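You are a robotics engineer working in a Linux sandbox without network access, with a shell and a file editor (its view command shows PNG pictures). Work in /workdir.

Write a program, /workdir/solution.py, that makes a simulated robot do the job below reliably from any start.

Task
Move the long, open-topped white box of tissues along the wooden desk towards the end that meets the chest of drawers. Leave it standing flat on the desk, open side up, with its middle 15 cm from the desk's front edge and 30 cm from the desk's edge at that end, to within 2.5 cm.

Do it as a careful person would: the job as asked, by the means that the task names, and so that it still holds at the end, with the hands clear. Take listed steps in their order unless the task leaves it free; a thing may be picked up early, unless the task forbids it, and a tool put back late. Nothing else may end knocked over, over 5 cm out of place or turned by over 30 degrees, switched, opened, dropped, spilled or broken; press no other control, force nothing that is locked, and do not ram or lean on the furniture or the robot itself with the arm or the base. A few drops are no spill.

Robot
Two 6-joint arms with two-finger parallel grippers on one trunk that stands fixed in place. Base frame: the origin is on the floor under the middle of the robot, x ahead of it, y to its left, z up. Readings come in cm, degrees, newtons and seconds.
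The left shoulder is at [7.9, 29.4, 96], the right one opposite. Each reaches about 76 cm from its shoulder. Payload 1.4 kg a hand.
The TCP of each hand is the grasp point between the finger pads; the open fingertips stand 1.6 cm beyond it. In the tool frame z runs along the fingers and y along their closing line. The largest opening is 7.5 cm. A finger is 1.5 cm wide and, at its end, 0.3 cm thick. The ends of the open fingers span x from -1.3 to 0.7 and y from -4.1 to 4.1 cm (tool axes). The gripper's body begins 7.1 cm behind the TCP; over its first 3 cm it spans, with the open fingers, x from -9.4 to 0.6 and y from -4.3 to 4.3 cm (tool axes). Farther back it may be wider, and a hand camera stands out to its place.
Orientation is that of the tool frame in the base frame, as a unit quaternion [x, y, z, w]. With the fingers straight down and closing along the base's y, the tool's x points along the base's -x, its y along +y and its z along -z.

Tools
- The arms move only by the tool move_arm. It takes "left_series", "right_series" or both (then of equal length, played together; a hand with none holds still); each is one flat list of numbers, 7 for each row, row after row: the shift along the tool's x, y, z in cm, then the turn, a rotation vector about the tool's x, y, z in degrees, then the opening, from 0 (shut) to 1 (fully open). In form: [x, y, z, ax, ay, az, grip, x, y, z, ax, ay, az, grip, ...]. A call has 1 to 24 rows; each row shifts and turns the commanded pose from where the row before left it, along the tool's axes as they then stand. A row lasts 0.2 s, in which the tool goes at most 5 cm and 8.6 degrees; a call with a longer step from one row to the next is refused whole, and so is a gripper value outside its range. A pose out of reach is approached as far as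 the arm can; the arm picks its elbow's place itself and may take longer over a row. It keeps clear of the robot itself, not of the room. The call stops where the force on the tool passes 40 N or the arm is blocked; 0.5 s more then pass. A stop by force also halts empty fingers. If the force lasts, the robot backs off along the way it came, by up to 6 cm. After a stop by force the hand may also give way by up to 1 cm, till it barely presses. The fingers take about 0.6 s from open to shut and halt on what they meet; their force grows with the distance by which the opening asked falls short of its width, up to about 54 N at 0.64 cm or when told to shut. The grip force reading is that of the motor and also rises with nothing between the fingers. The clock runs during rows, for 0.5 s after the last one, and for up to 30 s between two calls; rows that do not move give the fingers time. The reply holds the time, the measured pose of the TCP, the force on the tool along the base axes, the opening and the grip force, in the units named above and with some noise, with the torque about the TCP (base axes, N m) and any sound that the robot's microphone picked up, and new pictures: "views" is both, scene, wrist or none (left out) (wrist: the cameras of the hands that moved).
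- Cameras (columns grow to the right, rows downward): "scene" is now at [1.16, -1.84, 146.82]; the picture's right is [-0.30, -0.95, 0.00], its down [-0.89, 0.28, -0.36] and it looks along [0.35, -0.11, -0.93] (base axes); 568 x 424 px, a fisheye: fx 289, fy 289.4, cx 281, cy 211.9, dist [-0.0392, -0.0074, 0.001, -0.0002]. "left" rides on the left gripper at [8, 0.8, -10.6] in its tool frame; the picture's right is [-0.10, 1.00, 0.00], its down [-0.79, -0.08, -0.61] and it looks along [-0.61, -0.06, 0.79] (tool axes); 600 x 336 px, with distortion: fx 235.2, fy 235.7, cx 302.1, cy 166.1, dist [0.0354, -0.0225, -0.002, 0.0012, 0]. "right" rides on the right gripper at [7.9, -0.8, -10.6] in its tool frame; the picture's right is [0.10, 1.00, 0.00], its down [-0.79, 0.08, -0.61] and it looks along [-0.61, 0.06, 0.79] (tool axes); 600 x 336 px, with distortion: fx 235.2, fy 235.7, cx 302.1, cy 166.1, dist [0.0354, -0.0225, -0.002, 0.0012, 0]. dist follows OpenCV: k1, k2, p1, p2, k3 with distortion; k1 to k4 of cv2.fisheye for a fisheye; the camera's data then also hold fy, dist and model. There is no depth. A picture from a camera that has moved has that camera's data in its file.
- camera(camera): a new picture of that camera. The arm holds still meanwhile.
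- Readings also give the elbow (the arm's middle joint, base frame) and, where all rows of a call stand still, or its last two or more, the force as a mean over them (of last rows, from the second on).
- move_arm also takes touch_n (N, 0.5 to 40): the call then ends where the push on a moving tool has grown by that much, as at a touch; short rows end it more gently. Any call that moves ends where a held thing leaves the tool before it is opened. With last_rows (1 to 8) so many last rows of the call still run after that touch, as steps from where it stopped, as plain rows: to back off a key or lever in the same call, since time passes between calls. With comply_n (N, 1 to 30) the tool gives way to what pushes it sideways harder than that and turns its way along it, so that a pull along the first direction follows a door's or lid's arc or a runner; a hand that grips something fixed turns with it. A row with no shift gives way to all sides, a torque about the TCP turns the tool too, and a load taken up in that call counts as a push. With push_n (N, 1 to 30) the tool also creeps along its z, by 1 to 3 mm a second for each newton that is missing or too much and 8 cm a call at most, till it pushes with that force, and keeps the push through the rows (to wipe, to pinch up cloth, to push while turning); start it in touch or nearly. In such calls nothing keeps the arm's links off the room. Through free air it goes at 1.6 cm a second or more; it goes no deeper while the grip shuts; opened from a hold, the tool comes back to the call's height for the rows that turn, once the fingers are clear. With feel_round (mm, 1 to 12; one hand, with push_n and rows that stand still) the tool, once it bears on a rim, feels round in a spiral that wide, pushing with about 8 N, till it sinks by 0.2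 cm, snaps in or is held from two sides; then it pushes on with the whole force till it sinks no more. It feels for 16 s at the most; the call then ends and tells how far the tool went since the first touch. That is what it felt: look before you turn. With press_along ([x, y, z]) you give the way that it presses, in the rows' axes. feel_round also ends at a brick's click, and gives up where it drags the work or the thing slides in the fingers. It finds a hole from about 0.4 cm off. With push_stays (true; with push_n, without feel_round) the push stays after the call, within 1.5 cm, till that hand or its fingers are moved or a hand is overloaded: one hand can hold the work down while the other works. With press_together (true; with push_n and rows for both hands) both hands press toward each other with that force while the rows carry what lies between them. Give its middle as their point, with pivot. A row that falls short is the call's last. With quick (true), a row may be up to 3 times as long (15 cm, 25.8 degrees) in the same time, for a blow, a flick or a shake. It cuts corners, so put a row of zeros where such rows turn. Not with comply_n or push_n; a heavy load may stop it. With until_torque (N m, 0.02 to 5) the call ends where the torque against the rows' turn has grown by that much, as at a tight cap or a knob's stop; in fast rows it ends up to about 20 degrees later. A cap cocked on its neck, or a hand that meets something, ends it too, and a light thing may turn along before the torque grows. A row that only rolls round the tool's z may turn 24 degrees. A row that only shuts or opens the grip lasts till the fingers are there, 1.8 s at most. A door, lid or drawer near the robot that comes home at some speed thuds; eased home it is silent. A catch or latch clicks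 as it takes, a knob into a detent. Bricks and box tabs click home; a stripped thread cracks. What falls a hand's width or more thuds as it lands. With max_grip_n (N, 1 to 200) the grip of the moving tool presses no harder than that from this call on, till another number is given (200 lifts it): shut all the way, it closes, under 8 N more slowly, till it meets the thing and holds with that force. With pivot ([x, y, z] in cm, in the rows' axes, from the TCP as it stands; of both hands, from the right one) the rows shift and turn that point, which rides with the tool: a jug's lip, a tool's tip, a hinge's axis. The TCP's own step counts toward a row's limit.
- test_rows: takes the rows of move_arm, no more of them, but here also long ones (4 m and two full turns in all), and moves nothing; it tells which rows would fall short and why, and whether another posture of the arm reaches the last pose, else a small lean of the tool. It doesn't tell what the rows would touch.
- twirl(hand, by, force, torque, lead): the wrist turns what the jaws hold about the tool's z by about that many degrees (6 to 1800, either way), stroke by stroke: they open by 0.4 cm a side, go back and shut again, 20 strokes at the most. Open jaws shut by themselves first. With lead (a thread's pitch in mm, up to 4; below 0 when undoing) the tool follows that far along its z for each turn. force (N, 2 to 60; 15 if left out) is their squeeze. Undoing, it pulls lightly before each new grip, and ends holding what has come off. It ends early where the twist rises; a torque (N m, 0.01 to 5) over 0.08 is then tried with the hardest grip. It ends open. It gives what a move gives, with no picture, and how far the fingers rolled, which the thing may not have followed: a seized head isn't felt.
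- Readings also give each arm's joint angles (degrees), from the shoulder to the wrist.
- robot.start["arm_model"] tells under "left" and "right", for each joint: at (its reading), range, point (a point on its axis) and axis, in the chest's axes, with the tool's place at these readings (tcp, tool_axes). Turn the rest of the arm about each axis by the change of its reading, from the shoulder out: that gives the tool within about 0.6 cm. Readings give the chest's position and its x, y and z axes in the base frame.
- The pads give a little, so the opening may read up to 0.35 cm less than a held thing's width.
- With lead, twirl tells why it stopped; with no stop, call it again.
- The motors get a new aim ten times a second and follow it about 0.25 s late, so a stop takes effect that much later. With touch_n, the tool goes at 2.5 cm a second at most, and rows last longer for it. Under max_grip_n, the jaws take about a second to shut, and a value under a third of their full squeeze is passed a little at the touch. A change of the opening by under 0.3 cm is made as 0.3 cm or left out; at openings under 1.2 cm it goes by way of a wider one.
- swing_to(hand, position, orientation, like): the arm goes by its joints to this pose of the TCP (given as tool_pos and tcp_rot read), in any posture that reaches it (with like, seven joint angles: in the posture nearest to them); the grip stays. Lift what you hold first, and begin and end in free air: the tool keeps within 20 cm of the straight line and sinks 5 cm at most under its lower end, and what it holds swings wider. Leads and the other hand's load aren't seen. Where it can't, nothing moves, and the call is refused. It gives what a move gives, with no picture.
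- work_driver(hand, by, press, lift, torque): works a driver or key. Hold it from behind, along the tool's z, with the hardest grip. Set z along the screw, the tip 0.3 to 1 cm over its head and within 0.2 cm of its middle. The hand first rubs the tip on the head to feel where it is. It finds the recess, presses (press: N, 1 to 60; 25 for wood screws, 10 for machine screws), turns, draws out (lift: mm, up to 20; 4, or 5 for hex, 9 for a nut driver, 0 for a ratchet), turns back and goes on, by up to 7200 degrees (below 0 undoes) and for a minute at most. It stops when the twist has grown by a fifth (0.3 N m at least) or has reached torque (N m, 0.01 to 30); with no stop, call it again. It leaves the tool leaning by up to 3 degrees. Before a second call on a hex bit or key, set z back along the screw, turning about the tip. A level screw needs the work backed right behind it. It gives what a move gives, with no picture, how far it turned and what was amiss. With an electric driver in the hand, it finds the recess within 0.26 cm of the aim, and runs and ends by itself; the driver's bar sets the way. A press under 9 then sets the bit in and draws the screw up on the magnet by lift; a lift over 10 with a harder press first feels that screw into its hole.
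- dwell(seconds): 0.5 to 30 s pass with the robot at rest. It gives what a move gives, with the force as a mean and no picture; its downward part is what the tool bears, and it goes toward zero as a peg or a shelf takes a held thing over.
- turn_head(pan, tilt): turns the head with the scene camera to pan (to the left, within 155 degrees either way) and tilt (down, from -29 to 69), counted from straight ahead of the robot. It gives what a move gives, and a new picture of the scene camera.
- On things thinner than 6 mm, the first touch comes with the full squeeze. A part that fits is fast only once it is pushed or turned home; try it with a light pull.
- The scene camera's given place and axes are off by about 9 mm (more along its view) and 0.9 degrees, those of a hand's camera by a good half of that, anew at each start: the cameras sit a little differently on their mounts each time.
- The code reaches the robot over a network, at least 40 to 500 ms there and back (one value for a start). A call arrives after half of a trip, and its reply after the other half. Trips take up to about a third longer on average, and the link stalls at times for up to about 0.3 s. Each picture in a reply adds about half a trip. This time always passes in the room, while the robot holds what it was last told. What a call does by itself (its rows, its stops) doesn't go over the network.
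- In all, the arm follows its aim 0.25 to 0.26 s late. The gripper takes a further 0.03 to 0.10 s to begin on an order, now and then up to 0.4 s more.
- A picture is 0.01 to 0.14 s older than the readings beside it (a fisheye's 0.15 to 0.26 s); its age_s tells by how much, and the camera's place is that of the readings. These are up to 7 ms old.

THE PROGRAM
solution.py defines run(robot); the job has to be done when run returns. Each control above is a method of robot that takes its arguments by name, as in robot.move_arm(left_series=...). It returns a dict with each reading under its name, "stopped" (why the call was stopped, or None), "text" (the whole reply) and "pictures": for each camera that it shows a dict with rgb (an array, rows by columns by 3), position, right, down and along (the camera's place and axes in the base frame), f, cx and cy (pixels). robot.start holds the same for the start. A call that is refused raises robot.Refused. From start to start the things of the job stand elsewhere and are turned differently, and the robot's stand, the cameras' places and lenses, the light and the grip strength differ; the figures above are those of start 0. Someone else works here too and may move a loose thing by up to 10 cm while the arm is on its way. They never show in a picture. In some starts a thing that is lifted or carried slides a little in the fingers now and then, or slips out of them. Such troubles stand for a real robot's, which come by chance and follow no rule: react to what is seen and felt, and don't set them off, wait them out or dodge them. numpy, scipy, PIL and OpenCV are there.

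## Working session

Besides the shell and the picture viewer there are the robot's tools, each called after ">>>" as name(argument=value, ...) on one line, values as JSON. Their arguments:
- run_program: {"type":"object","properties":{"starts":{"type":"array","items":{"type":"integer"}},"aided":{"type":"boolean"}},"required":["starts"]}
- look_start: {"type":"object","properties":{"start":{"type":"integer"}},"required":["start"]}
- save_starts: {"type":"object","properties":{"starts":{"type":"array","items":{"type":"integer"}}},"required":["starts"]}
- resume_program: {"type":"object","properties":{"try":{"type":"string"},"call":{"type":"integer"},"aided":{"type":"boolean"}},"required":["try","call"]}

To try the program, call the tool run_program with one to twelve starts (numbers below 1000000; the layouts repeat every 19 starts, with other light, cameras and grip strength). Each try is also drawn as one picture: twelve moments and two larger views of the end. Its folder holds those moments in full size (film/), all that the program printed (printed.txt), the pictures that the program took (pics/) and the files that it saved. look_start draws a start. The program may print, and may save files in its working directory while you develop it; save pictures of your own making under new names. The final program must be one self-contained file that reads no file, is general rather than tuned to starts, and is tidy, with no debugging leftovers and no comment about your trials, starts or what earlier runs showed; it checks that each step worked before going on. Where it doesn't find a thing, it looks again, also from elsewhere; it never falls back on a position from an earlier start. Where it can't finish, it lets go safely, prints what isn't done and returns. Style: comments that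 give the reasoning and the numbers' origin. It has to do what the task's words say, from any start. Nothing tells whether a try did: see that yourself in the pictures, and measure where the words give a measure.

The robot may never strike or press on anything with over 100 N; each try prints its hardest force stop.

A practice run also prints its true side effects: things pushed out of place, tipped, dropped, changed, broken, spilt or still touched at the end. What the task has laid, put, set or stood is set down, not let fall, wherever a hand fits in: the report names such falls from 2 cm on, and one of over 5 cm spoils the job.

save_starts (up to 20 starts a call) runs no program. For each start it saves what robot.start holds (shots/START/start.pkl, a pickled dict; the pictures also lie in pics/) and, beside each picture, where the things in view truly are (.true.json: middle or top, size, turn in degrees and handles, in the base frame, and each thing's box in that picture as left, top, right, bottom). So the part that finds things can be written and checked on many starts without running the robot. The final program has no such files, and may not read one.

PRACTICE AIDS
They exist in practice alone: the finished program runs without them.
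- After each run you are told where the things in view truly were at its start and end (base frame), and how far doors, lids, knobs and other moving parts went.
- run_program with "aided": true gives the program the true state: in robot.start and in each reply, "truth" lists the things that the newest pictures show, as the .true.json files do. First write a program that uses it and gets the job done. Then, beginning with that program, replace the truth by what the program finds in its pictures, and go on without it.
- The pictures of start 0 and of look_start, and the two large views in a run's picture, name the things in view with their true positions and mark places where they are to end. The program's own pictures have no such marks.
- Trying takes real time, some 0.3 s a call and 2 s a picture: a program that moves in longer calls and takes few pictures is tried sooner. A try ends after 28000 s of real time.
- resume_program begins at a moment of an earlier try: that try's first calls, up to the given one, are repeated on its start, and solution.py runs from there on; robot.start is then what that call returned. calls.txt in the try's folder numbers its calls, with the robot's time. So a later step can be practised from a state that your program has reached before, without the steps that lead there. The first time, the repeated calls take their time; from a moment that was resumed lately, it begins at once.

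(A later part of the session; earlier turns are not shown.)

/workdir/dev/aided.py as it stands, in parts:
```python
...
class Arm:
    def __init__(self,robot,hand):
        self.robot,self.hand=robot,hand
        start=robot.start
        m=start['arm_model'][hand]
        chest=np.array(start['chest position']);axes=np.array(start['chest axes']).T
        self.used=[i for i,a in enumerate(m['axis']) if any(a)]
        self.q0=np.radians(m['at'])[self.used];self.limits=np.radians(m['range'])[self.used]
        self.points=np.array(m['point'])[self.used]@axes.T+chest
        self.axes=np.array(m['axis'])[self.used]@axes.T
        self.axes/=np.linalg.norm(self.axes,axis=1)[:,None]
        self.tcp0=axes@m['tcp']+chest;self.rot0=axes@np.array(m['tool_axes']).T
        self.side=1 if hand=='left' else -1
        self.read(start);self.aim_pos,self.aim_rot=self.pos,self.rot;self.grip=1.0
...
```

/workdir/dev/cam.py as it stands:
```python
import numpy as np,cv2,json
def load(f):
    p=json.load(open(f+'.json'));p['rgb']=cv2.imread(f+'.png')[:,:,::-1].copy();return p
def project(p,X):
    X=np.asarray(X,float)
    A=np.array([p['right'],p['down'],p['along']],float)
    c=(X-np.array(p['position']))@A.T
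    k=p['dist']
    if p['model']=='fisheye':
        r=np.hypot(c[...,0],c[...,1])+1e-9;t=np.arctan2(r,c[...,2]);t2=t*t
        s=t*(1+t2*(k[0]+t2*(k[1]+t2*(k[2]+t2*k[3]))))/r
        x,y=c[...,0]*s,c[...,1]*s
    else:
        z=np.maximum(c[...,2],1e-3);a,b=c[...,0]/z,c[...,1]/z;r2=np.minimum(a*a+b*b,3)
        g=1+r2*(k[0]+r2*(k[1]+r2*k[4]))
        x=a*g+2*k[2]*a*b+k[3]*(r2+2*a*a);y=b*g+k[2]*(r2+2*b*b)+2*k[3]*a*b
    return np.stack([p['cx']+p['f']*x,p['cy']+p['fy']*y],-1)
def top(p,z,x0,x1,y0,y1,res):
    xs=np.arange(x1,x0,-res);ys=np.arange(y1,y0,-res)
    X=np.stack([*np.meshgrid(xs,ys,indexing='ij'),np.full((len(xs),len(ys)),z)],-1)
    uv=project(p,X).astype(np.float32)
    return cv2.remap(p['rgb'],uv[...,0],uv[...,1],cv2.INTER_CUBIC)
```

```bash
cd /workdir; cat > dev/t4.py <<'E'
import sys;sys.path.insert(0,'dev')
from cam import *
import pickle,glob
o=[]
for f in sorted(glob.glob('runs/005_start*/log.pkl')):
    e=pickle.load(open(f,'rb'))['log'][0]
    p=e['r']['pictures']['scene'];d=e['desk']['top'];fx,ey=d[0]-13.5,d[1]+95
    t=top(p,75,fx-14,fx+46,ey-70,ey+25,0.2)[:,:,::-1]
    t=(255*(t/255.)**0.7).astype(np.uint8)
    for x,y in [(0,0),(0,-40),(30,0)]: cv2.circle(t,(int((25-y)*5),int((46-x)*5)),2,(0,255,0),-1)
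    o.append(t[:300,:475])
cv2.imwrite('dev/m1.png',np.vstack([np.hstack(o[k:k+3]) for k in (0,3,6)]))
E
python3 dev/t4.py
```

```text
(no output)
```

View /workdir/dev/m1.png

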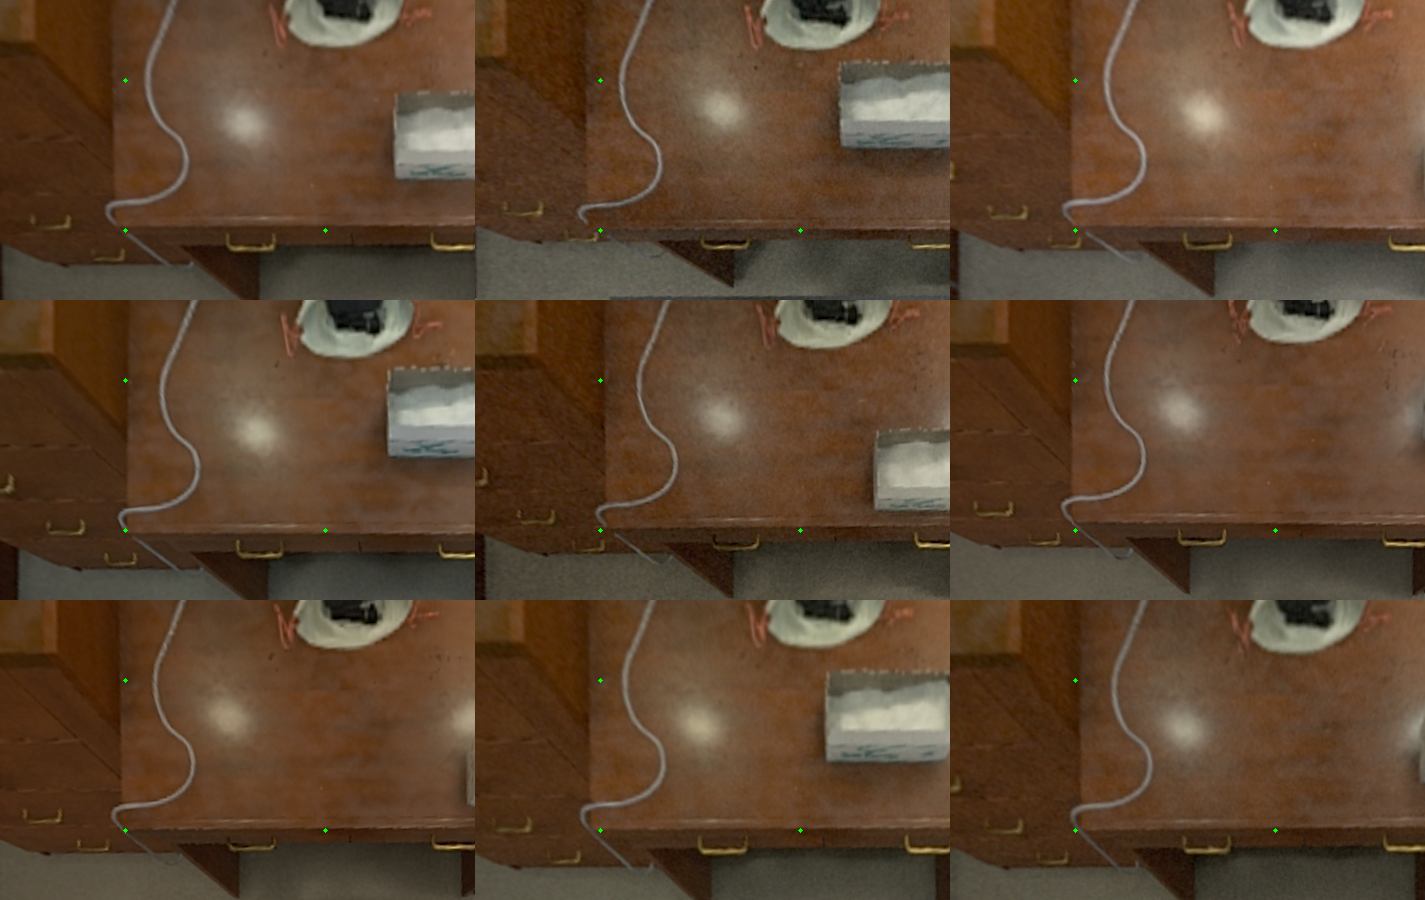

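```bash
cd /workdir; cat > dev/t5.py <<'E'
import sys;sys.path.insert(0,'dev')
from cam import *
import pickle,glob
W=700;H=330
img=np.full((2*H,2*W,3),255,np.uint8)
def plot(k,xs,ys,x0,x1,y0,y1,col):
    ox,oy=(k%2)*W,(k//2)*H
    pts=np.c_[ox+(xs-x0)/(x1-x0)*W,oy+H-np.clip((ys-y0)/(y1-y0),0,1)*H].astype(np.int32)
    cv2.polylines(img,[pts],False,col,1,cv2.LINE_AA)
rng=np.random.default_rng(0)
for f in sorted(glob.glob('runs/005_start*/log.pkl')):
    e=pickle.load(open(f,'rb'))['log'][0]
    p=e['r']['pictures']['scene'];d=e['desk']['top'];fx,ey=d[0]-13.5,d[1]+95
    col=tuple(int(c) for c in rng.integers(0,220,3))
    t=top(p,75,fx-10,fx+10,-60,ey-8,0.1).astype(float)+4
    xs=10-np.arange(t.shape[0])*0.1
    L=np.log(t.sum(2));m=np.median(L,1);plot(0,xs,m-m[20],-10,10,-1,.4,col)
    L=np.log(t[...,0]/t[...,2]);m=np.median(L,1);plot(1,xs,m,-10,10,0,2,col)
    t=top(p,75,fx+4,fx+34,ey-20,ey+20,0.1).astype(float)+4
    ys=20-np.arange(t.shape[1])*0.1
    L=np.log(t.sum(2));m=np.median(L,0);plot(2,ys,m-m[230],-20,20,-1,.4,col)
    L=np.log(t[...,0]/t[...,2]);m=np.median(L,0);plot(3,ys,m,-20,20,0,2,col)
for k in (0,1): cv2.line(img,(k*W+W//2,0),(k*W+W//2,2*H),(0,0,0))
cv2.imwrite('dev/m1.png',img)
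E
python3 dev/t5.py
```

```text
(no output)
```

View /workdir/dev/m1.png

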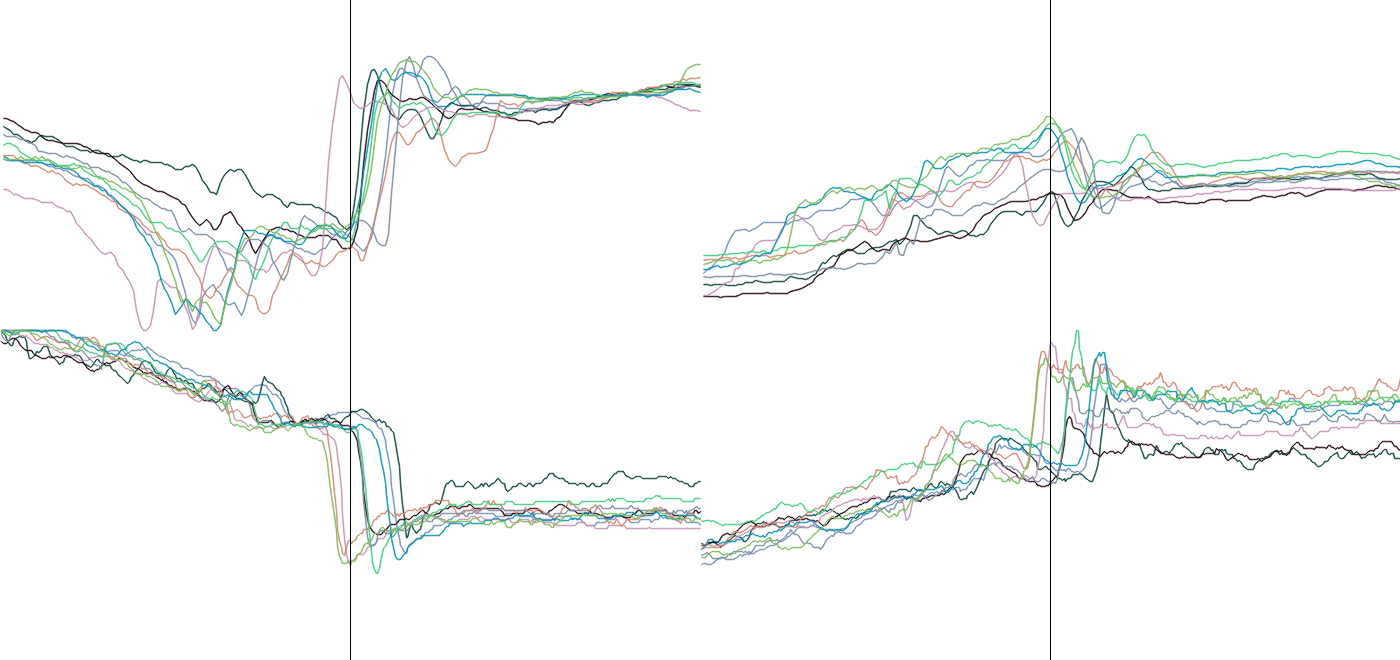

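```bash
cd /workdir; cat > dev/part_vision.py <<'E'
"""Slide the open box of tissues along the desk to its place near the chest of drawers.

The box is wider than the gripper opens, so a hand pinches one of its card walls and slides
it; the desk bears it all the way. The head camera measures the box against the desk's two
edges in one picture, where that camera's mounting error cancels. The hand's own camera
guides the fingers onto the wall. Lengths are in cm, angles in radians unless said otherwise.
A box pose is (x, y, heading of the long side).
"""
import itertools

import cv2
import numpy as np
from scipy.spatial.transform import Rotation

# The task's measures, to the middle of the box.
FROM_FRONT, FROM_END, TOLERANCE = 15.0, 30.0, 2.5
# Good enough as seen; the rest of the tolerance is left for the error of seeing.
CLOSE_ENOUGH = 1.0

# The furniture and the box as they are made. The box's top flaps stand up, the long ones
# leaning in and the short ones out, so its foot and its rim differ (half length, half width).
DESK_Z = 75.0
BOX_HEIGHT = 7.2
BOX_FOOT, BOX_RIM = np.array([11.3, 5.9]), np.array([11.6, 5.4])
# The desk's front edge is rounded off: it juts out this far beyond its lit top.
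EDGE_ROUNDING = 0.6


def rotmat(vector):
    return Rotation.from_rotvec(vector).as_matrix()


def rotvec(matrix):
    return Rotation.from_matrix(matrix).as_rotvec()


def turn_z(angle):
    return rotmat([0, 0, angle])


def direction(angle):
    return np.array([np.cos(angle), np.sin(angle)])


def half_turn(angle):
    """The angle within +-90 degrees: box and gripper look the same after half a turn."""
    return (angle + np.pi / 2) % np.pi - np.pi / 2


def limited(vector, length):
    return vector * min(1.0, length / max(np.linalg.norm(vector), 1e-9))


def corners(xs, ys, zs):
    return np.array(list(itertools.product(xs, ys, zs)), float)


# ------------------------------------------------------------------------------ seeing

class View:
    """A picture, with the parts that the robot itself hides marked as unknown."""

    def __init__(self, picture, robot_parts, margin_px):
        self.picture = picture
        self.position = np.array(picture["position"], float)
        self.axes = np.array([picture["right"], picture["down"], picture["along"]], float)
        # The 4 grey levels added keep the grain of dark parts out of the logarithms.
        rgb = cv2.GaussianBlur(picture["rgb"].astype(np.float32), (0, 0), 0.8) + 4
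        self.light = np.log(rgb.sum(axis=2))
        # Red over blue is high on the wood and low on card and tissue. Brightness drops out
        # of it, and a colour cast only adds a constant.
        self.warmth = np.log(rgb[..., 0] / rgb[..., 2])
        hidden = np.zeros(self.light.shape, np.uint8)
        for part in robot_parts:
            outline = np.clip(self.project(part), -3000, 3000).astype(np.int32)
            cv2.fillConvexPoly(hidden, cv2.convexHull(outline), 1)
        hidden = cv2.dilate(hidden, np.ones((2 * margin_px + 1,) * 2, np.uint8))
        self.known = 1 - hidden.astype(np.float32)

    def project(self, points):
        """Pixels of base-frame points, by OpenCV's lens models."""
        p = self.picture
        x, y, z = np.moveaxis((points - self.position) @ self.axes.T, -1, 0)
        k = p["dist"]
        if p["model"] == "fisheye":
            r = np.hypot(x, y) + 1e-9
            t = np.arctan2(r, z)
            scale = t * (1 + k[0] * t**2 + k[1] * t**4 + k[2] * t**6 + k[3] * t**8) / r
            u, v = x * scale, y * scale
        else:
            a, b = x / np.maximum(z, 0.1), y / np.maximum(z, 0.1)
            # Beyond the picture's corners the polynomial would fold points back into it.
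            r2 = np.minimum(a * a + b * b, 2.5)
            scale = 1 + k[0] * r2 + k[1] * r2**2 + k[4] * r2**3
            u = a * (scale + 2 * k[3] * np.clip(a, -2, 2)) + k[3] * r2
            v = b * (scale + 2 * k[2] * np.clip(b, -2, 2)) + k[2] * r2
            u, v = u + 2 * k[2] * np.clip(a * b, -2, 2), v + 2 * k[3] * np.clip(a * b, -2, 2)
        return np.stack([p["cx"] + p["f"] * u, p["cy"] + p["fy"] * v], axis=-1)

    def grid(self, origin, angle, forward, sideways, height=0.0):
        """Pixels of a level grid over the desk; its rows step along the given angle."""
        xy = (origin + forward[:, None, None] * direction(angle)
              + sideways[None, :, None] * direction(angle + np.pi / 2))
        return self.project(np.dstack([xy, np.full(xy.shape[:2], DESK_Z + height)]))


def sample(image, pixels):
    """The image's values at a 2-D array of pixels; 0 outside it."""
    return cv2.remap(image, np.clip(pixels, -9, 9999).astype(np.float32), None, cv2.INTER_LINEAR)


def edge_steps(view, wood, origin, angle, forward, sideways):
    """How much brighter it is 0.5 cm ahead than 0.5 cm back, where both are wood."""
    ahead, back = (view.grid(origin, angle, forward + d, sideways) for d in (0.5, -0.5))
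    step = sample(view.light, ahead) - sample(view.light, back)
    return step * sample(wood, ahead) * sample(wood, back)


def find_edge(view, wood, origin, angles, forward, sideways):
    """The straight edge where darker, upright wood gives way to the lit desk top.

    Returns (strength, a point on it, angle of its normal into the desk).
    """
    best = (-1.0, origin, 0.0)
    for angle in angles:
        # Clipped, so that a long edge wins over a short, strong one.
        steps = edge_steps(view, wood, origin, angle, forward, sideways)
        strength = np.clip(steps, -0.4, 0.4).mean(axis=1)
        if strength.max() > best[0]:
            best = (strength.max(), origin + forward[strength.argmax()] * direction(angle), angle)
    strength, point, angle = best
    # Find the step anew on each 3 cm of the edge, and lay a line through these places.
    near = np.arange(-1.5, 1.51, 0.1)
    steps = cv2.blur(edge_steps(view, wood, point, angle, near, sideways), (3, 3))
    clear = steps.max(axis=0) > 0.2
    if clear.sum() < 10:
        return 0.0, point, angle
    along, off = sideways[clear], near[steps.argmax(axis=0)][clear]
    weights = np.ones(len(off))
    for _ in range(6):
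        slope, shift = np.polyfit(along, off, 1, w=weights)
        weights = 1 / np.hypot(1, (off - shift - slope * along) / 0.15)
    middle = along.mean()
    point = point + (shift + slope * middle) * direction(angle) + middle * direction(angle + np.pi / 2)
    return strength, point, angle - np.arctan(slope)


class Desk:
    """The front edge and the end at the chest, each as a point and a normal into the desk."""

    def __init__(self, front, end):
        self.normals = np.array([direction(front[1]), direction(end[1])])
        self.offsets = np.array([self.normals[0] @ front[0] - EDGE_ROUNDING, self.normals[1] @ end[0]])
        self.goal = np.linalg.solve(self.normals, self.offsets + [FROM_FRONT, FROM_END])

    def distances(self, xy):
        """From the front edge and from the end."""
        return xy @ self.normals.T - self.offsets


def find_desk(view):
    """The desk in a picture of the head camera, or None."""
    levels = np.clip(view.warmth * 100, 0, 255).astype(np.uint8)
    cut, _ = cv2.threshold(levels[view.known > 0][None], 0, 1, cv2.THRESH_OTSU)
    wood = (cv2.GaussianBlur(levels, (0, 0), 1.5) > cut) * view.known
    # The front edge faces the robot and lies within its arms' reach.
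    strength, front, inward = find_edge(view, wood, np.zeros(2), np.radians(np.arange(-30, 30.1, 1)),
                                        np.arange(15, 70, 0.3), np.arange(-60, 40, 1.0))
    # Both edges step by 0.4 or more in log brightness; grain and shadows stay under 0.1.
    if strength < 0.15:
        return None
    # Only the end at the chest has wood beyond it; at a free end there would be floor.
    depths = np.arange(3, 38, 1.0)
    ends = [find_edge(view, wood, front, inward - side * np.radians([88, 90, 92]),
                      np.arange(-110, 10, 0.3), side * depths) for side in (1, -1)]
    strength, end, across = max(ends, key=lambda edge: edge[0])
    return Desk((front, inward), (end, across)) if strength >= 0.15 else None


def search_box(view, centre, reach, headings, desk=None):
    """The rough pose of the most box-like pale patch within reach of the centre, and its score."""
    cell = 0.5
    ticks = np.arange(-reach - 16, reach + 16, cell)
    half = np.round(BOX_FOOT / cell).astype(int)
    best = (-1.0, None)
    for heading in headings:
        # A place on the desk is under the box only if the whole column over it looks pale.
        # That leaves the box's footprint, and wipes out flat things: glare and cables.
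        columns = [view.grid(centre, heading, ticks, ticks, h) for h in (0.6, 3.5, 6.5)]
        warmth = np.max([sample(view.warmth, c) for c in columns], axis=0)
        known = np.min([sample(view.known, c) for c in columns], axis=0)

        def patch(size, shift=(0, 0)):
            """Mean warmth and known share of a rectangle at a shift from each cell."""
            total, share = (np.roll(cv2.blur(a, (int(size[1]), int(size[0]))), np.negative(shift), (0, 1))
                            for a in (warmth * known, known))
            return total / np.maximum(share, 1e-3), share

        # Each of the four sides has to be pale within and wood without.
        inside, _ = patch(2 * half - 3)
        score = 0
        for axis, sign in itertools.product((0, 1), (1, -1)):
            out = sign * np.eye(2, dtype=int)[axis]
            size = np.where(out, 5, 2 * half - 3)
            inner, inner_share = patch(size, out * (half - 3))
            outer, outer_share = patch(size, out * (half + 3))
            trust = np.minimum(np.minimum(inner_share, outer_share) / 0.3, 1)
            score = score + trust * np.clip(outer - np.maximum(inner, inside), -0.3, 0.6) / 4
        xy = centre + ticks[:, None, None] * direction(heading) + ticks[None, :, None] * direction(heading + np.pi / 2)
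        allowed = np.linalg.norm(xy - centre, axis=2) <= reach
        if desk is not None:
            allowed &= (desk.distances(xy) > 0).all(axis=2)
        index = np.unravel_index(np.argmax(np.where(allowed, score, -1)), score.shape)
        if score[index] > best[0]:
            best = (score[index], np.array([*xy[index], heading]))
    return best


def box_frame(state):
    """Foot middle and axes for the state (x, y, heading, rise, tilt about x, tilt about y)."""
    return (np.array([state[0], state[1], DESK_Z + state[3]]),
            rotmat([state[4], state[5], 0]) @ turn_z(state[2]))


def outline_points(eye):
    """Points along the box's outline as seen from the eye, and their edges' directions (box axes)."""
    ring = np.array([[1, 1], [-1, 1], [-1, -1], [1, -1]])
    foot = np.c_[ring * BOX_FOOT, np.zeros(4)]
    rim = np.c_[ring * BOX_RIM, np.full(4, BOX_HEIGHT)]
    faces_eye = [np.cross(foot[(i + 1) % 4] - foot[i], rim[i] - foot[i]) @ (eye - foot[i]) > 0 for i in range(4)]
    edges = []
    for i in range(4):
        level = foot if faces_eye[i] else rim
        edges.append((level[i], level[(i + 1) % 4]))
        if faces_eye[i] != faces_eye[i - 1]:
            edges.append((foot[i], rim[i]))
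    points, tangents = [], []
    for a, b in edges:
        length = np.linalg.norm(b - a)
        # The corners are left out: the flaps gape there.
        for s in np.arange(1.0, length - 0.9, 0.5):
            points.append(a + (b - a) * s / length)
            tangents.append((b - a) / length)
    return np.array(points), np.array(tangents)


def fit_box(view, pose, freedom):
    """Lay the box's outline on the pale-to-wood edges of the picture.

    freedom is how far rise and tilt may be off. Returns the state (see box_frame) and the
    share of the outline that was found again.
    """
    first = np.r_[pose, 0, 0, 0]
    spread = np.r_[3.0, 3.0, 0.2, freedom[0], freedom[1], freedom[1]]
    state = first.copy()

    def pixels(state, points):
        origin, axes = box_frame(state)
        return view.project(points @ axes.T + origin)

    for reach in (2.0, 1.5, 1.0, 0.7, 0.7):
        origin, axes = box_frame(state)
        points, tangents = outline_points((view.position - origin) @ axes)
        at = pixels(state, points)
        normals = (pixels(state, points + 0.1 * tangents) - at)[:, ::-1] * [1, -1]
        normals /= np.linalg.norm(normals, axis=1)[:, None]
        normals *= np.sign(np.sum(normals * (at - pixels(state, np.array([0, 0, 3.0]))), axis=1))[:, None]
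        px_per_cm = view.picture["f"] / np.linalg.norm(points @ axes.T + origin - view.position, axis=1)
        normals *= px_per_cm[:, None]
        offsets = np.linspace(-reach, reach, 41)
        lines = at[:, None] + offsets[None, :, None] * normals[:, None]
        # The rise of warmth over 0.5 cm, outward.
        ends = [lines + d * normals[:, None] for d in (0.25, -0.25)]
        known = sample(view.known, ends[0]) * sample(view.known, ends[1]) > 0.99
        rise = (sample(view.warmth, ends[0]) - sample(view.warmth, ends[1])) * known
        rise = cv2.GaussianBlur(rise, (0, 0), sigmaX=3.0 / reach, sigmaY=0.7)
        gap = offsets[rise.argmax(axis=1)]
        found = (rise.max(axis=1) > 0.12) & known[:, 15:26].all(axis=1)
        slopes = np.stack([np.sum((pixels(state + d, points) - at) * normals, axis=1) / px_per_cm**2 / 1e-3
                           for d in np.eye(6) * 1e-3], axis=1)
        change = np.zeros(6)
        for _ in range(5):
            # Edges that belong to something else lose their say; 0.3 cm is the card's waviness.
            weights = found / (1 + ((gap - slopes @ change) / (0.3 * reach)) ** 2) / 0.3**2
            change = np.linalg.solve(slopes.T @ (slopes * weights[:, None]) + np.diag(spread**-2),
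                                     slopes.T @ (weights * gap) + (first - state) / spread**2)
        state = state + change
    return state, np.mean(found & (np.abs(gap - slopes @ change) < 0.4))
E
cat > dev/part_arm.py <<'E'


# ------------------------------------------------------------------------------ the arms

def hand_axes(heading, lean):
    """Fingers down, leaning forward by lean degrees, closing across the heading."""
    return turn_z(heading) @ rotmat([0, -np.radians(lean), 0]) @ np.diag([-1.0, 1.0, -1.0])


class Arm:
    """One arm: its kinematics, its last readings and its moves in the base frame."""

    def __init__(self, robot, hand):
        self.robot, self.hand = robot, hand
        self.side = 1 if hand == "left" else -1
        model = robot.start["arm_model"][hand]
        chest, axes = np.array(robot.start["chest position"]), np.array(robot.start["chest axes"])
        self.used = [i for i, axis in enumerate(model["axis"]) if any(axis)]
        self.model_joints = np.radians(model["at"])[self.used]
        self.ranges = np.radians(model["range"])[self.used]
        self.points = np.array(model["point"])[self.used] @ axes + chest
        self.axes = np.array(model["axis"])[self.used] @ axes
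        self.model_pos = np.array(model["tcp"]) @ axes + chest
        self.model_rot = (np.array(model["tool_axes"]) @ axes).T
        self.read(robot.start)
        self.aim_pos, self.aim_rot, self.grip = self.pos, self.rot, 1.0

    def read(self, reply):
        self.pos = np.array(reply[self.hand + "_tool_pos"], float)
        self.rot = Rotation.from_quat(reply[self.hand + "_tcp_rot"]).as_matrix()
        self.joints = np.radians(reply[self.hand + "_joint angles"])[self.used]
        self.width = reply[self.hand + "_width"]
        self.squeeze = reply[self.hand + "_grasp_force"]

    def forward(self, joints):
        """The tool's place and axes, and each joint's place and axis."""
        rot, shift, points, axes = np.eye(3), np.zeros(3), [], []
        turns = rotmat(self.axes * (joints - self.model_joints)[:, None])
        for point, axis, turn in zip(self.points, self.axes, turns):
            points.append(rot @ point + shift)
            axes.append(rot @ axis)
            shift, rot = shift + rot @ (point - turn @ point), rot @ turn
        return rot @ self.model_pos + shift, rot @ self.model_rot, np.array(points), np.array(axes)

    def solve(self, pos, rot, joints=None):
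        """Elbow-up joint angles for the pose, or None if it is not reached with ease."""
        if joints is None:
            x, y, _ = pos - self.points[0]
            joints = np.r_[-self.side * np.arctan2(y, x), np.radians([40, 70, 50, 90, 0])]
        # Room for corrections: 6 degrees from each stop, and the elbow bent by 40 or more.
        low, high = self.ranges[:, 0] + 0.1, self.ranges[:, 1] - 0.1
        low[2] = np.radians(40)
        for _ in range(20):
            at, axes_at, points, axes = self.forward(joints)
            # Turns count as the shift they make at 20 cm, about the hand's length.
            error = np.r_[pos - at, 20 * rotvec(rot @ axes_at.T)]
            if np.linalg.norm(error) < 0.1:
                return joints
            slopes = np.vstack([np.cross(axes, at - points).T, 20 * axes.T])
            change = np.linalg.solve(slopes.T @ slopes + np.eye(6), slopes.T @ error)
            joints = np.clip(joints + limited(change, 0.5), low, high)
        return None

    def finger_parts(self):
        """Convex point sets round the two fingers and the gripper's body."""
        parts = [corners((-9.4, 0.6), (-7, 7), (-7.1, -9))]
        for side in (1, -1):
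            face = self.width / 2
            parts.append(np.vstack([corners((-1.3, 0.7), (side * face, side * (face + 0.4)), (1.6,)),
                                    corners((-7.0, 0.6), (side * face, side * (face + 3.5)), (-7.1,))]))
        return [part @ self.rot.T + self.pos for part in parts]

    def all_parts(self):
        """The same for the whole arm: links 10 cm thick, the wrist, the camera on its stalk."""
        points = self.forward(self.joints)[2]
        cube = corners(*[(-1, 1)] * 3)
        ball = np.vstack([cube / np.sqrt(3), np.eye(3), -np.eye(3)])
        tool = np.array([[-4.4, 0, -9], [9, 0, -11]]) @ self.rot.T + self.pos
        links = [(points[1], points[2], 6.5), (points[2], points[3], 5.5), (points[3], tool[0], 5.5),
                 (tool[0], tool[1], 2.5)]
        return self.finger_parts() + [np.vstack([a + r * ball, b + r * ball]) for a, b, r in links]
E
cat dev/part_vision.py dev/part_arm.py > dev/vis.py
cat > dev/ev.py <<'E'
import sys,pickle,glob,time,types,importlib
sys.path.insert(0,'dev');sys.path.insert(0,'.')
import numpy as np,cv2
import vis as S
np.set_printoptions(precision=2,suppress=True,linewidth=160)
def entries(pat):
    for f in sorted(glob.glob(pat+'/log.pkl')):
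        n=int(f.split('start')[1].split('/')[0])
        start=pickle.load(open(f'shots/{n%19}/start.pkl','rb'))
        rb=types.SimpleNamespace(start=start)
        arms=[S.Arm(rb,'left'),S.Arm(rb,'right')]
        for e in pickle.load(open(f,'rb'))['log']:
            r=e['r']
            for a in arms:
                if a.hand+'_tool_pos' in r: a.read(r)
            if e['tag']=='survey':
                for a in arms:
                    a.pos=np.array([14,55*a.side,100.]);a.rot=S.hand_axes(np.radians(75)*a.side,0);a.joints=np.radians([-72.5,7.5,90,82,90,2])
            yield n,e,arms
def draw(v,st,s=1):
    im=v.picture['rgb'][:,:,::-1].copy();im=(255*(im/255.)**0.7).astype(np.uint8)
    cs,_=cv2.findContours((v.known<.5).astype(np.uint8),cv2.RETR_LIST,cv2.CHAIN_APPROX_NONE);cv2.drawContours(im,cs,-1,(255,0,255),1)
    if st is not None:
        o,A=S.box_frame(st);P,_=S.outline_points((v.position-o)@A)
        for u in v.project(P@A.T+o): cv2.circle(im,tuple(np.round(u).astype(int)),0 if v.picture['model']=='fisheye' else 1,(0,255,0),-1)
    return im
def sheet(ims,cols,f):
    ims=list(ims)
    while len(ims)%cols: ims.append(ims[0]*0)
    cv2.imwrite(f,np.vstack([np.hstack(ims[k:k+cols]) for k in range(0,len(ims),cols)]))
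E
cat > dev/ev1.py <<'E'
from ev import *
ims=[];E={}
for n,e,arms in entries(sys.argv[1]):
    if not (e['tag']=='survey' or e['tag'].startswith('held')): continue
    t0=time.time()
    v=S.View(e['r']['pictures']['scene'],arms[0].all_parts()+arms[1].all_parts(),4)
    d=e['desk']['top'];fx,ey=d[0]-13.5,d[1]+95;c=e['box']['centre']
    true=np.array([c[0]-fx,ey-c[1]])
    if e['tag']=='survey':
        desk=S.find_desk(v)
        if desk is None: print(n,'no desk');continue
        sc,pose=S.search_box(v,np.array([45.,-10]),60,np.radians(np.arange(0,180,10)),desk)
    else: sc,pose=S.search_box(v,np.array(c[:2]),10,np.radians(np.arange(70,111,10)),desk)
    st,q=S.fit_box(v,pose,(0.01,0.001))
    err=desk.distances(st[:2])-true
    k=e['tag']+('_far' if true[1]>35 else '_goal');E.setdefault(k,[]).append([*err,np.degrees(S.half_turn(st[2]-np.radians(e['box']['yaw']))),sc,q,np.degrees(np.arccos(desk.normals[0]@desk.normals[1]))-90,time.time()-t0])
    if len(sys.argv)>2 and true[1]<35: print(n,k,np.array(E[k][-1]))
    if e['tag']!='survey': ims.append(draw(v,st)[90:330,80:480])
for k,v in E.items():
    v=np.array(v);print(k,len(v),'\n  mean',v.mean(0),'\n  min ',v.min(0),'\n  max ',v.max(0))
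sheet(ims[::2][:9],3,'dev/m1.png')
E
python3 dev/ev1.py 'runs/005_*'
```

```text
survey_far 10 
  mean [ 9.24 -7.55  7.    0.52  0.66 -0.37  0.81] 
  min  [  0.31 -40.32  -0.45   0.49   0.27  -1.05   0.69] 
  max  [47.02  1.59 37.07  0.55  0.91  0.39  0.9 ]
held_left_goal 15 
  mean [ 0.29  0.46  0.77  0.47  0.66 -0.41  0.04] 
  min  [-0.06 -0.51 -0.08  0.41  0.54 -1.05  0.03] 
  max  [0.72 1.56 1.87 0.56 0.72 0.1  0.05]
survey_goal 19 
  mean [ 5.23  1.41  2.47  0.52  0.71 -0.33  0.81] 
  min  [ 0.1  -0.2  -0.43  0.49  0.32 -1.03  0.66] 
  max  [47.65  9.62 22.71  0.55  0.98  0.19  1.1 ]
held_right_goal 4 
  mean [ 0.38 -1.96 -0.3   0.33  0.39 -0.23  0.04] 
  min  [ 0.12 -4.19 -1.1   0.31  0.35 -0.62  0.03] 
  max  [0.53 0.44 0.84 0.35 0.42 0.39 0.04]
```

View /workdir/dev/m1.png

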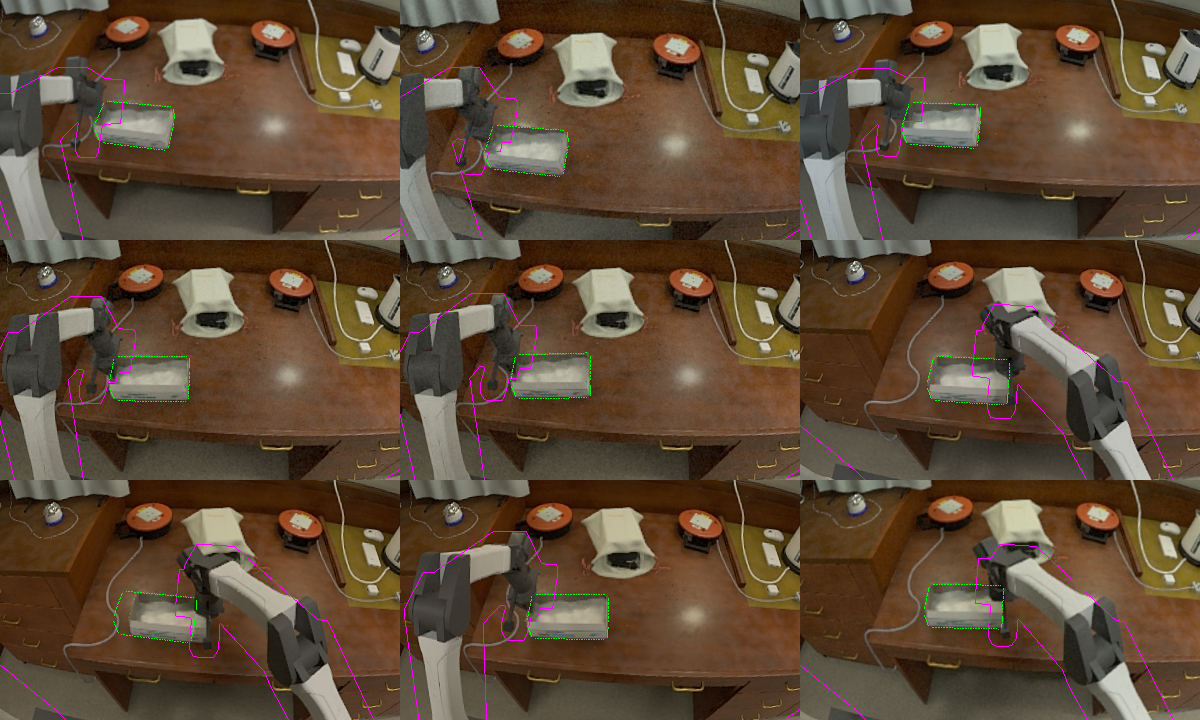

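```bash
cd /workdir; cat > dev/ev2.py <<'E'
from ev import *
ims=[];res={}
for n,e,arms in entries('runs/005_*'):
    if e['tag']!='survey': continue
    v=S.View(e['r']['pictures']['scene'],arms[0].all_parts()+arms[1].all_parts(),4)
    c=e['box']['centre']
    sc,pose=S.search_box(v,np.array(c[:2]),6,np.radians([80,90,100]))
    st,q=S.fit_box(v,pose,(0.01,0.001))
    o,A=S.box_frame(st);P,T=S.outline_points((v.position-o)@A)
    u=v.project(P@A.T+o);m=np.round(u.mean(0)).astype(int)
    s=4;w=np.clip(v.warmth*170,0,255).astype(np.uint8)
    a=v.picture['rgb'][m[1]-40:m[1]+40,m[0]-58:m[0]+58,::-1];b=cv2.cvtColor(w[m[1]-40:m[1]+40,m[0]-58:m[0]+58],8)
    for im in (a,b):
        im=cv2.resize(im,None,fx=3,fy=3,interpolation=cv2.INTER_CUBIC)
        for x in u: cv2.circle(im,tuple(np.round((x-m+[58,40]+.5)*3-.5).astype(int)),1,(0,255,0),-1)
        cv2.putText(im,'%d %.2f'%(n,q),(3,14),0,.5,(0,255,255));ims.append(im)
idx=[0,2,4,13,22,28]
sheet([ims[2*i+k] for i in idx for k in (0,1)],4,'dev/m1.png')
E
python3 dev/ev2.py
```

```text
(no output)
```

View /workdir/dev/m1.png

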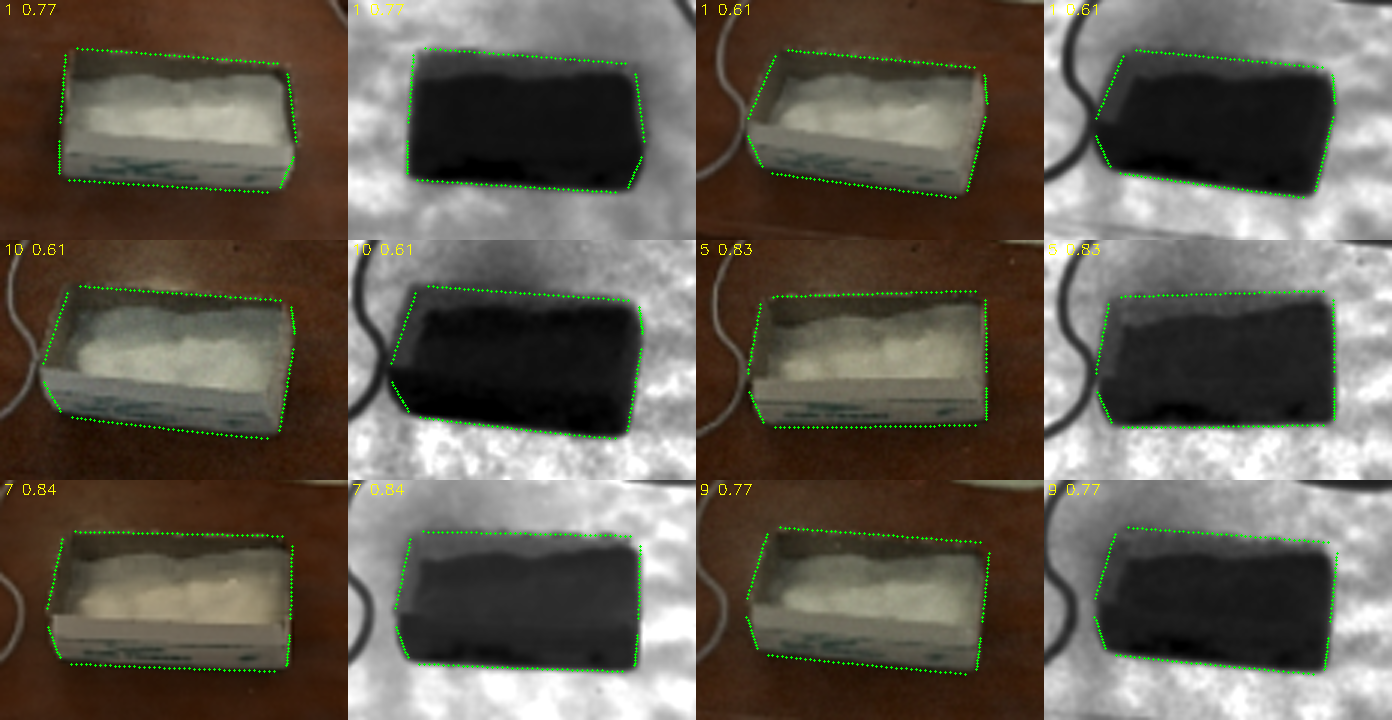

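```bash
cd /workdir; python3 - <<'E'
s=open('dev/part_vision.py').read()
s=s.replace('''    """The rough pose of the most box-like pale patch within reach of the centre, and its score."""''',
'''    """Rough poses of the most box-like pale patches within reach of the centre, best first."""''')
s=s.replace('''    best = (-1.0, None)
    for heading in headings:
        # A place''','''    patches = []
    for heading in headings:
        # A place''')
a=s.index("        index = np.unravel_index(np.argmax(np.where(allowed")
b=s.index("def box_frame")
s=s[:a]+'''        # A box in full view scores about 0.5, one with two sides hidden half of that.
        score = np.where(allowed & (score > 0.2), score, 0).astype(np.float32)
        for index in zip(*np.nonzero((score > 0) & (score == cv2.dilate(score, np.ones((7, 7)))))):
            patches.append((score[index], np.array([*xy[index], heading])))
    # The best few of each place, so that a large pale thing (a bag) cannot crowd out the box.
    poses = []
    for _, pose in sorted(patches, key=lambda patch: -patch[0]):
        if sum(np.linalg.norm(pose[:2] - other[:2]) < 10 for other in poses) < 3:
            poses.append(pose)
    return poses[:12]


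'''+s[b:]
s=s.replace('''    return state, np.mean(found & (np.abs(gap - slopes @ change) < 0.4))
''','''    return state, np.mean(found & (np.abs(gap - slopes @ change) < 0.4))


def best_fit(view, poses, freedom):
    return max((fit_box(view, pose, freedom) for pose in poses), key=lambda fit: fit[1], default=(None, 0.0))
''')
open('dev/part_vision.py','w').write(s)
s=open('dev/ev1.py').read()
s=s.replace("sc,pose=S.search_box(v,np.array([45.,-10])","poses=S.search_box(v,np.array([45.,-10])").replace("else: sc,pose=S.search_box(v,np.array(c[:2]),10,np.radians(np.arange(70,111,10)),desk)","else: poses=S.search_box(v,np.array(c[:2]),10,np.radians(np.arange(70,111,10)),desk)+[np.array([*c[:2],np.pi/2])]")
s=s.replace("    st,q=S.fit_box(v,pose,(0.01,0.001))","    st,q=S.best_fit(v,poses,(0.01,0.001));sc=S.best_fit(v,[p for p in poses if np.linalg.norm(p[:2]-c[:2])>10],(0.01,0.001))[1]")
open('dev/ev1.py','w').write(s)
E
cat dev/part_vision.py dev/part_arm.py > dev/vis.py; python3 dev/ev1.py 'runs/005_*' v | grep -v held_left_goal.\\[
cat > dev/ev3.py <<'E'
from ev import *
ims=[];E={}
for n,e,arms in entries(sys.argv[1]):
    if not e['tag'].startswith(('hover','near')): continue
    h=e['tag'].split('_')[1];arm=arms[h=='right']
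    v=S.View(e['r']['pictures'][h],arm.finger_parts(),5)
    c=np.array(e['box']['centre'][:2]);yaw=np.radians(e['box']['yaw'])
    guess=c+[2,-2]
    poses=S.search_box(v,guess,13,yaw+np.radians([-20,-10,0,10,20]))
    st,q=S.best_fit(v,poses,(1.0,0.06))
    if st is None: print(n,e['tag'],'none');ims.append(cv2.resize(draw(v,None),None,fx=.75,fy=.75));continue
    o,A=S.box_frame(st);sg=-1 if h=='left' else 1
    w=o+A@[sg*11.3,0,6];wt=np.r_[c+sg*11.3*S.direction(yaw),81]
    E.setdefault(e['tag'],[]).append([*(w-wt),*np.degrees([S.half_turn(st[2]-yaw),st[4],st[5]]),q])
    lean=np.degrees(np.arccos(-arm.rot[2,2]))
    im=draw(v,st);cv2.putText(im,'%d %s %.2f lean %d'%(n,e['tag'],q,lean),(3,20),0,.7,(0,255,255),2);ims.append((q,cv2.resize(im,None,fx=.75,fy=.75,interpolation=cv2.INTER_AREA)))
for k,v in E.items():
    v=np.array(v);print(k,len(v),'\n  mean',v.mean(0),'\n  min ',v.min(0),'\n  max ',v.max(0))
ims=[i if isinstance(i,tuple) else (0,i) for i in ims];ims.sort(key=lambda t:t[0])
sheet([i[1] for i in ims[:6]+ims[8::max(1,(len(ims)-8)//3)][:3]],3,'dev/m1.png')
E
python3 dev/ev3.py 'runs/005_*'
```

```text
1 survey_goal [ 0.19  1.01  0.35  0.35  0.63 -1.03  1.16]
1 survey_goal [ 0.13  1.08  0.64  0.35  0.61 -0.98  1.04]
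10 survey_goal [ 0.1   1.52  0.61  0.46  0.61 -0.65  0.93]
2 survey_goal [ 0.21  1.04  0.17  0.43  0.61 -0.43  0.99]
4 survey_goal [ 0.14 -0.11 -0.23  0.38  0.98  0.08  0.99]
4 survey_goal [ 0.13  0.01 -0.46  0.39  0.98  0.19  1.17]
5 survey_goal [ 0.13 -0.05 -0.17  0.43  0.74 -0.19  0.8 ]
5 survey_goal [ 0.14 -0.16  0.86  0.45  0.83 -0.26  0.73]
5 survey_goal [ 0.22 -0.08  0.83  0.42  0.78  0.1   0.76]
5 survey_goal [ 0.17 -0.2   0.64  0.4   0.8   0.02  0.99]
6 held_right_goal [ 0.12  0.07 -0.46  0.    0.4  -0.62  0.07]
6 survey_goal [ 0.34  0.38  0.25  0.42  0.81 -0.58  1.  ]
6 survey_goal [ 0.37  0.54 -0.02  0.45  0.69 -0.57  0.98]
7 held_right_goal [ 0.34  0.27 -0.6   0.    0.45 -0.43  0.08]
7 survey_goal [ 0.37  0.6   0.04  0.4   0.73 -0.45  1.02]
7 survey_goal [ 0.44  0.41  0.53  0.39  0.83 -0.56  1.05]
7 survey_goal [ 0.39  0.33  0.32  0.39  0.85 -0.37  1.05]
7 survey_goal [ 0.43  0.31  0.3   0.41  0.85 -0.29  1.1 ]
8 held_right_goal [ 0.5   0.44  0.84  0.    0.42 -0.27  0.1 ]
8 survey_goal [ 0.49  1.36  0.92  0.46  0.62 -0.38  1.17]
9 held_right_goal [ 0.02 -0.67 -0.03  0.    0.37  0.39  0.07]
9 survey_goal [-0.04 -0.45  0.56  0.41  0.78  0.06  1.  ]
9 survey_goal [ 0.   -0.54  0.12  0.44  0.77  0.08  1.15]
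survey_far 10 
  mean [ 0.47  0.49 -0.1   0.41  0.75 -0.37  1.02] 
  min  [ 0.31 -0.73 -0.45  0.36  0.66 -1.05  0.9 ] 
  max  [0.78 1.59 0.54 0.45 0.91 0.39 1.14]
held_left_goal 15 
  mean [ 0.29  0.46  0.77  0.    0.66 -0.41  0.08] 
  min  [-0.06 -0.51 -0.08  0.    0.54 -1.05  0.06] 
  max  [0.72 1.56 1.87 0.   0.72 0.1  0.12]
survey_goal 19 
  mean [ 0.23  0.37  0.33  0.41  0.76 -0.33  1.  ] 
  min  [-0.04 -0.54 -0.46  0.35  0.61 -1.03  0.73] 
  max  [0.49 1.52 0.92 0.46 0.98 0.19 1.17]
held_right_goal 4 
  mean [ 0.25  0.03 -0.06  0.    0.41 -0.23  0.08] 
  min  [ 0.02 -0.67 -0.6   0.    0.37 -0.62  0.07] 
  max  [0.5  0.44 0.84 0.   0.45 0.39 0.1 ]
hover_left 16 
  mean [ 1.37 -0.12 -0.64 -2.63 -1.34  2.65  0.77] 
  min  [ -0.24  -1.68  -1.56 -11.78  -5.48 -12.15   0.64] 
  max  [ 5.75  0.61  0.31  1.82  1.02 11.26  0.93]
near_left 16 
  mean [ 1.44 -1.07 -0.34 -1.09 -0.13  0.96  0.67] 
  min  [ -0.72 -10.82  -1.48  -3.89  -2.56  -2.2    0.42] 
  max  [8.19 0.76 1.16 2.83 3.15 4.08 0.83]
hover_right 4 
  mean [ 0.57 -0.45  0.44  1.19  0.12 -1.25  0.68] 
  min  [ 0.32 -0.82  0.07 -2.19 -3.61 -2.51  0.56] 
  max  [ 1.07  0.02  0.81  5.01  5.23 -0.61  0.89]
near_right 4 
  mean [ 0.74 -0.41  0.41  0.14 -0.17  1.15  0.56] 
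  min  [ 0.16 -0.46  0.2  -2.78 -4.11 -0.8   0.45] 
  max  [ 1.29 -0.34  0.71  3.78  4.86  3.04  0.61]
```

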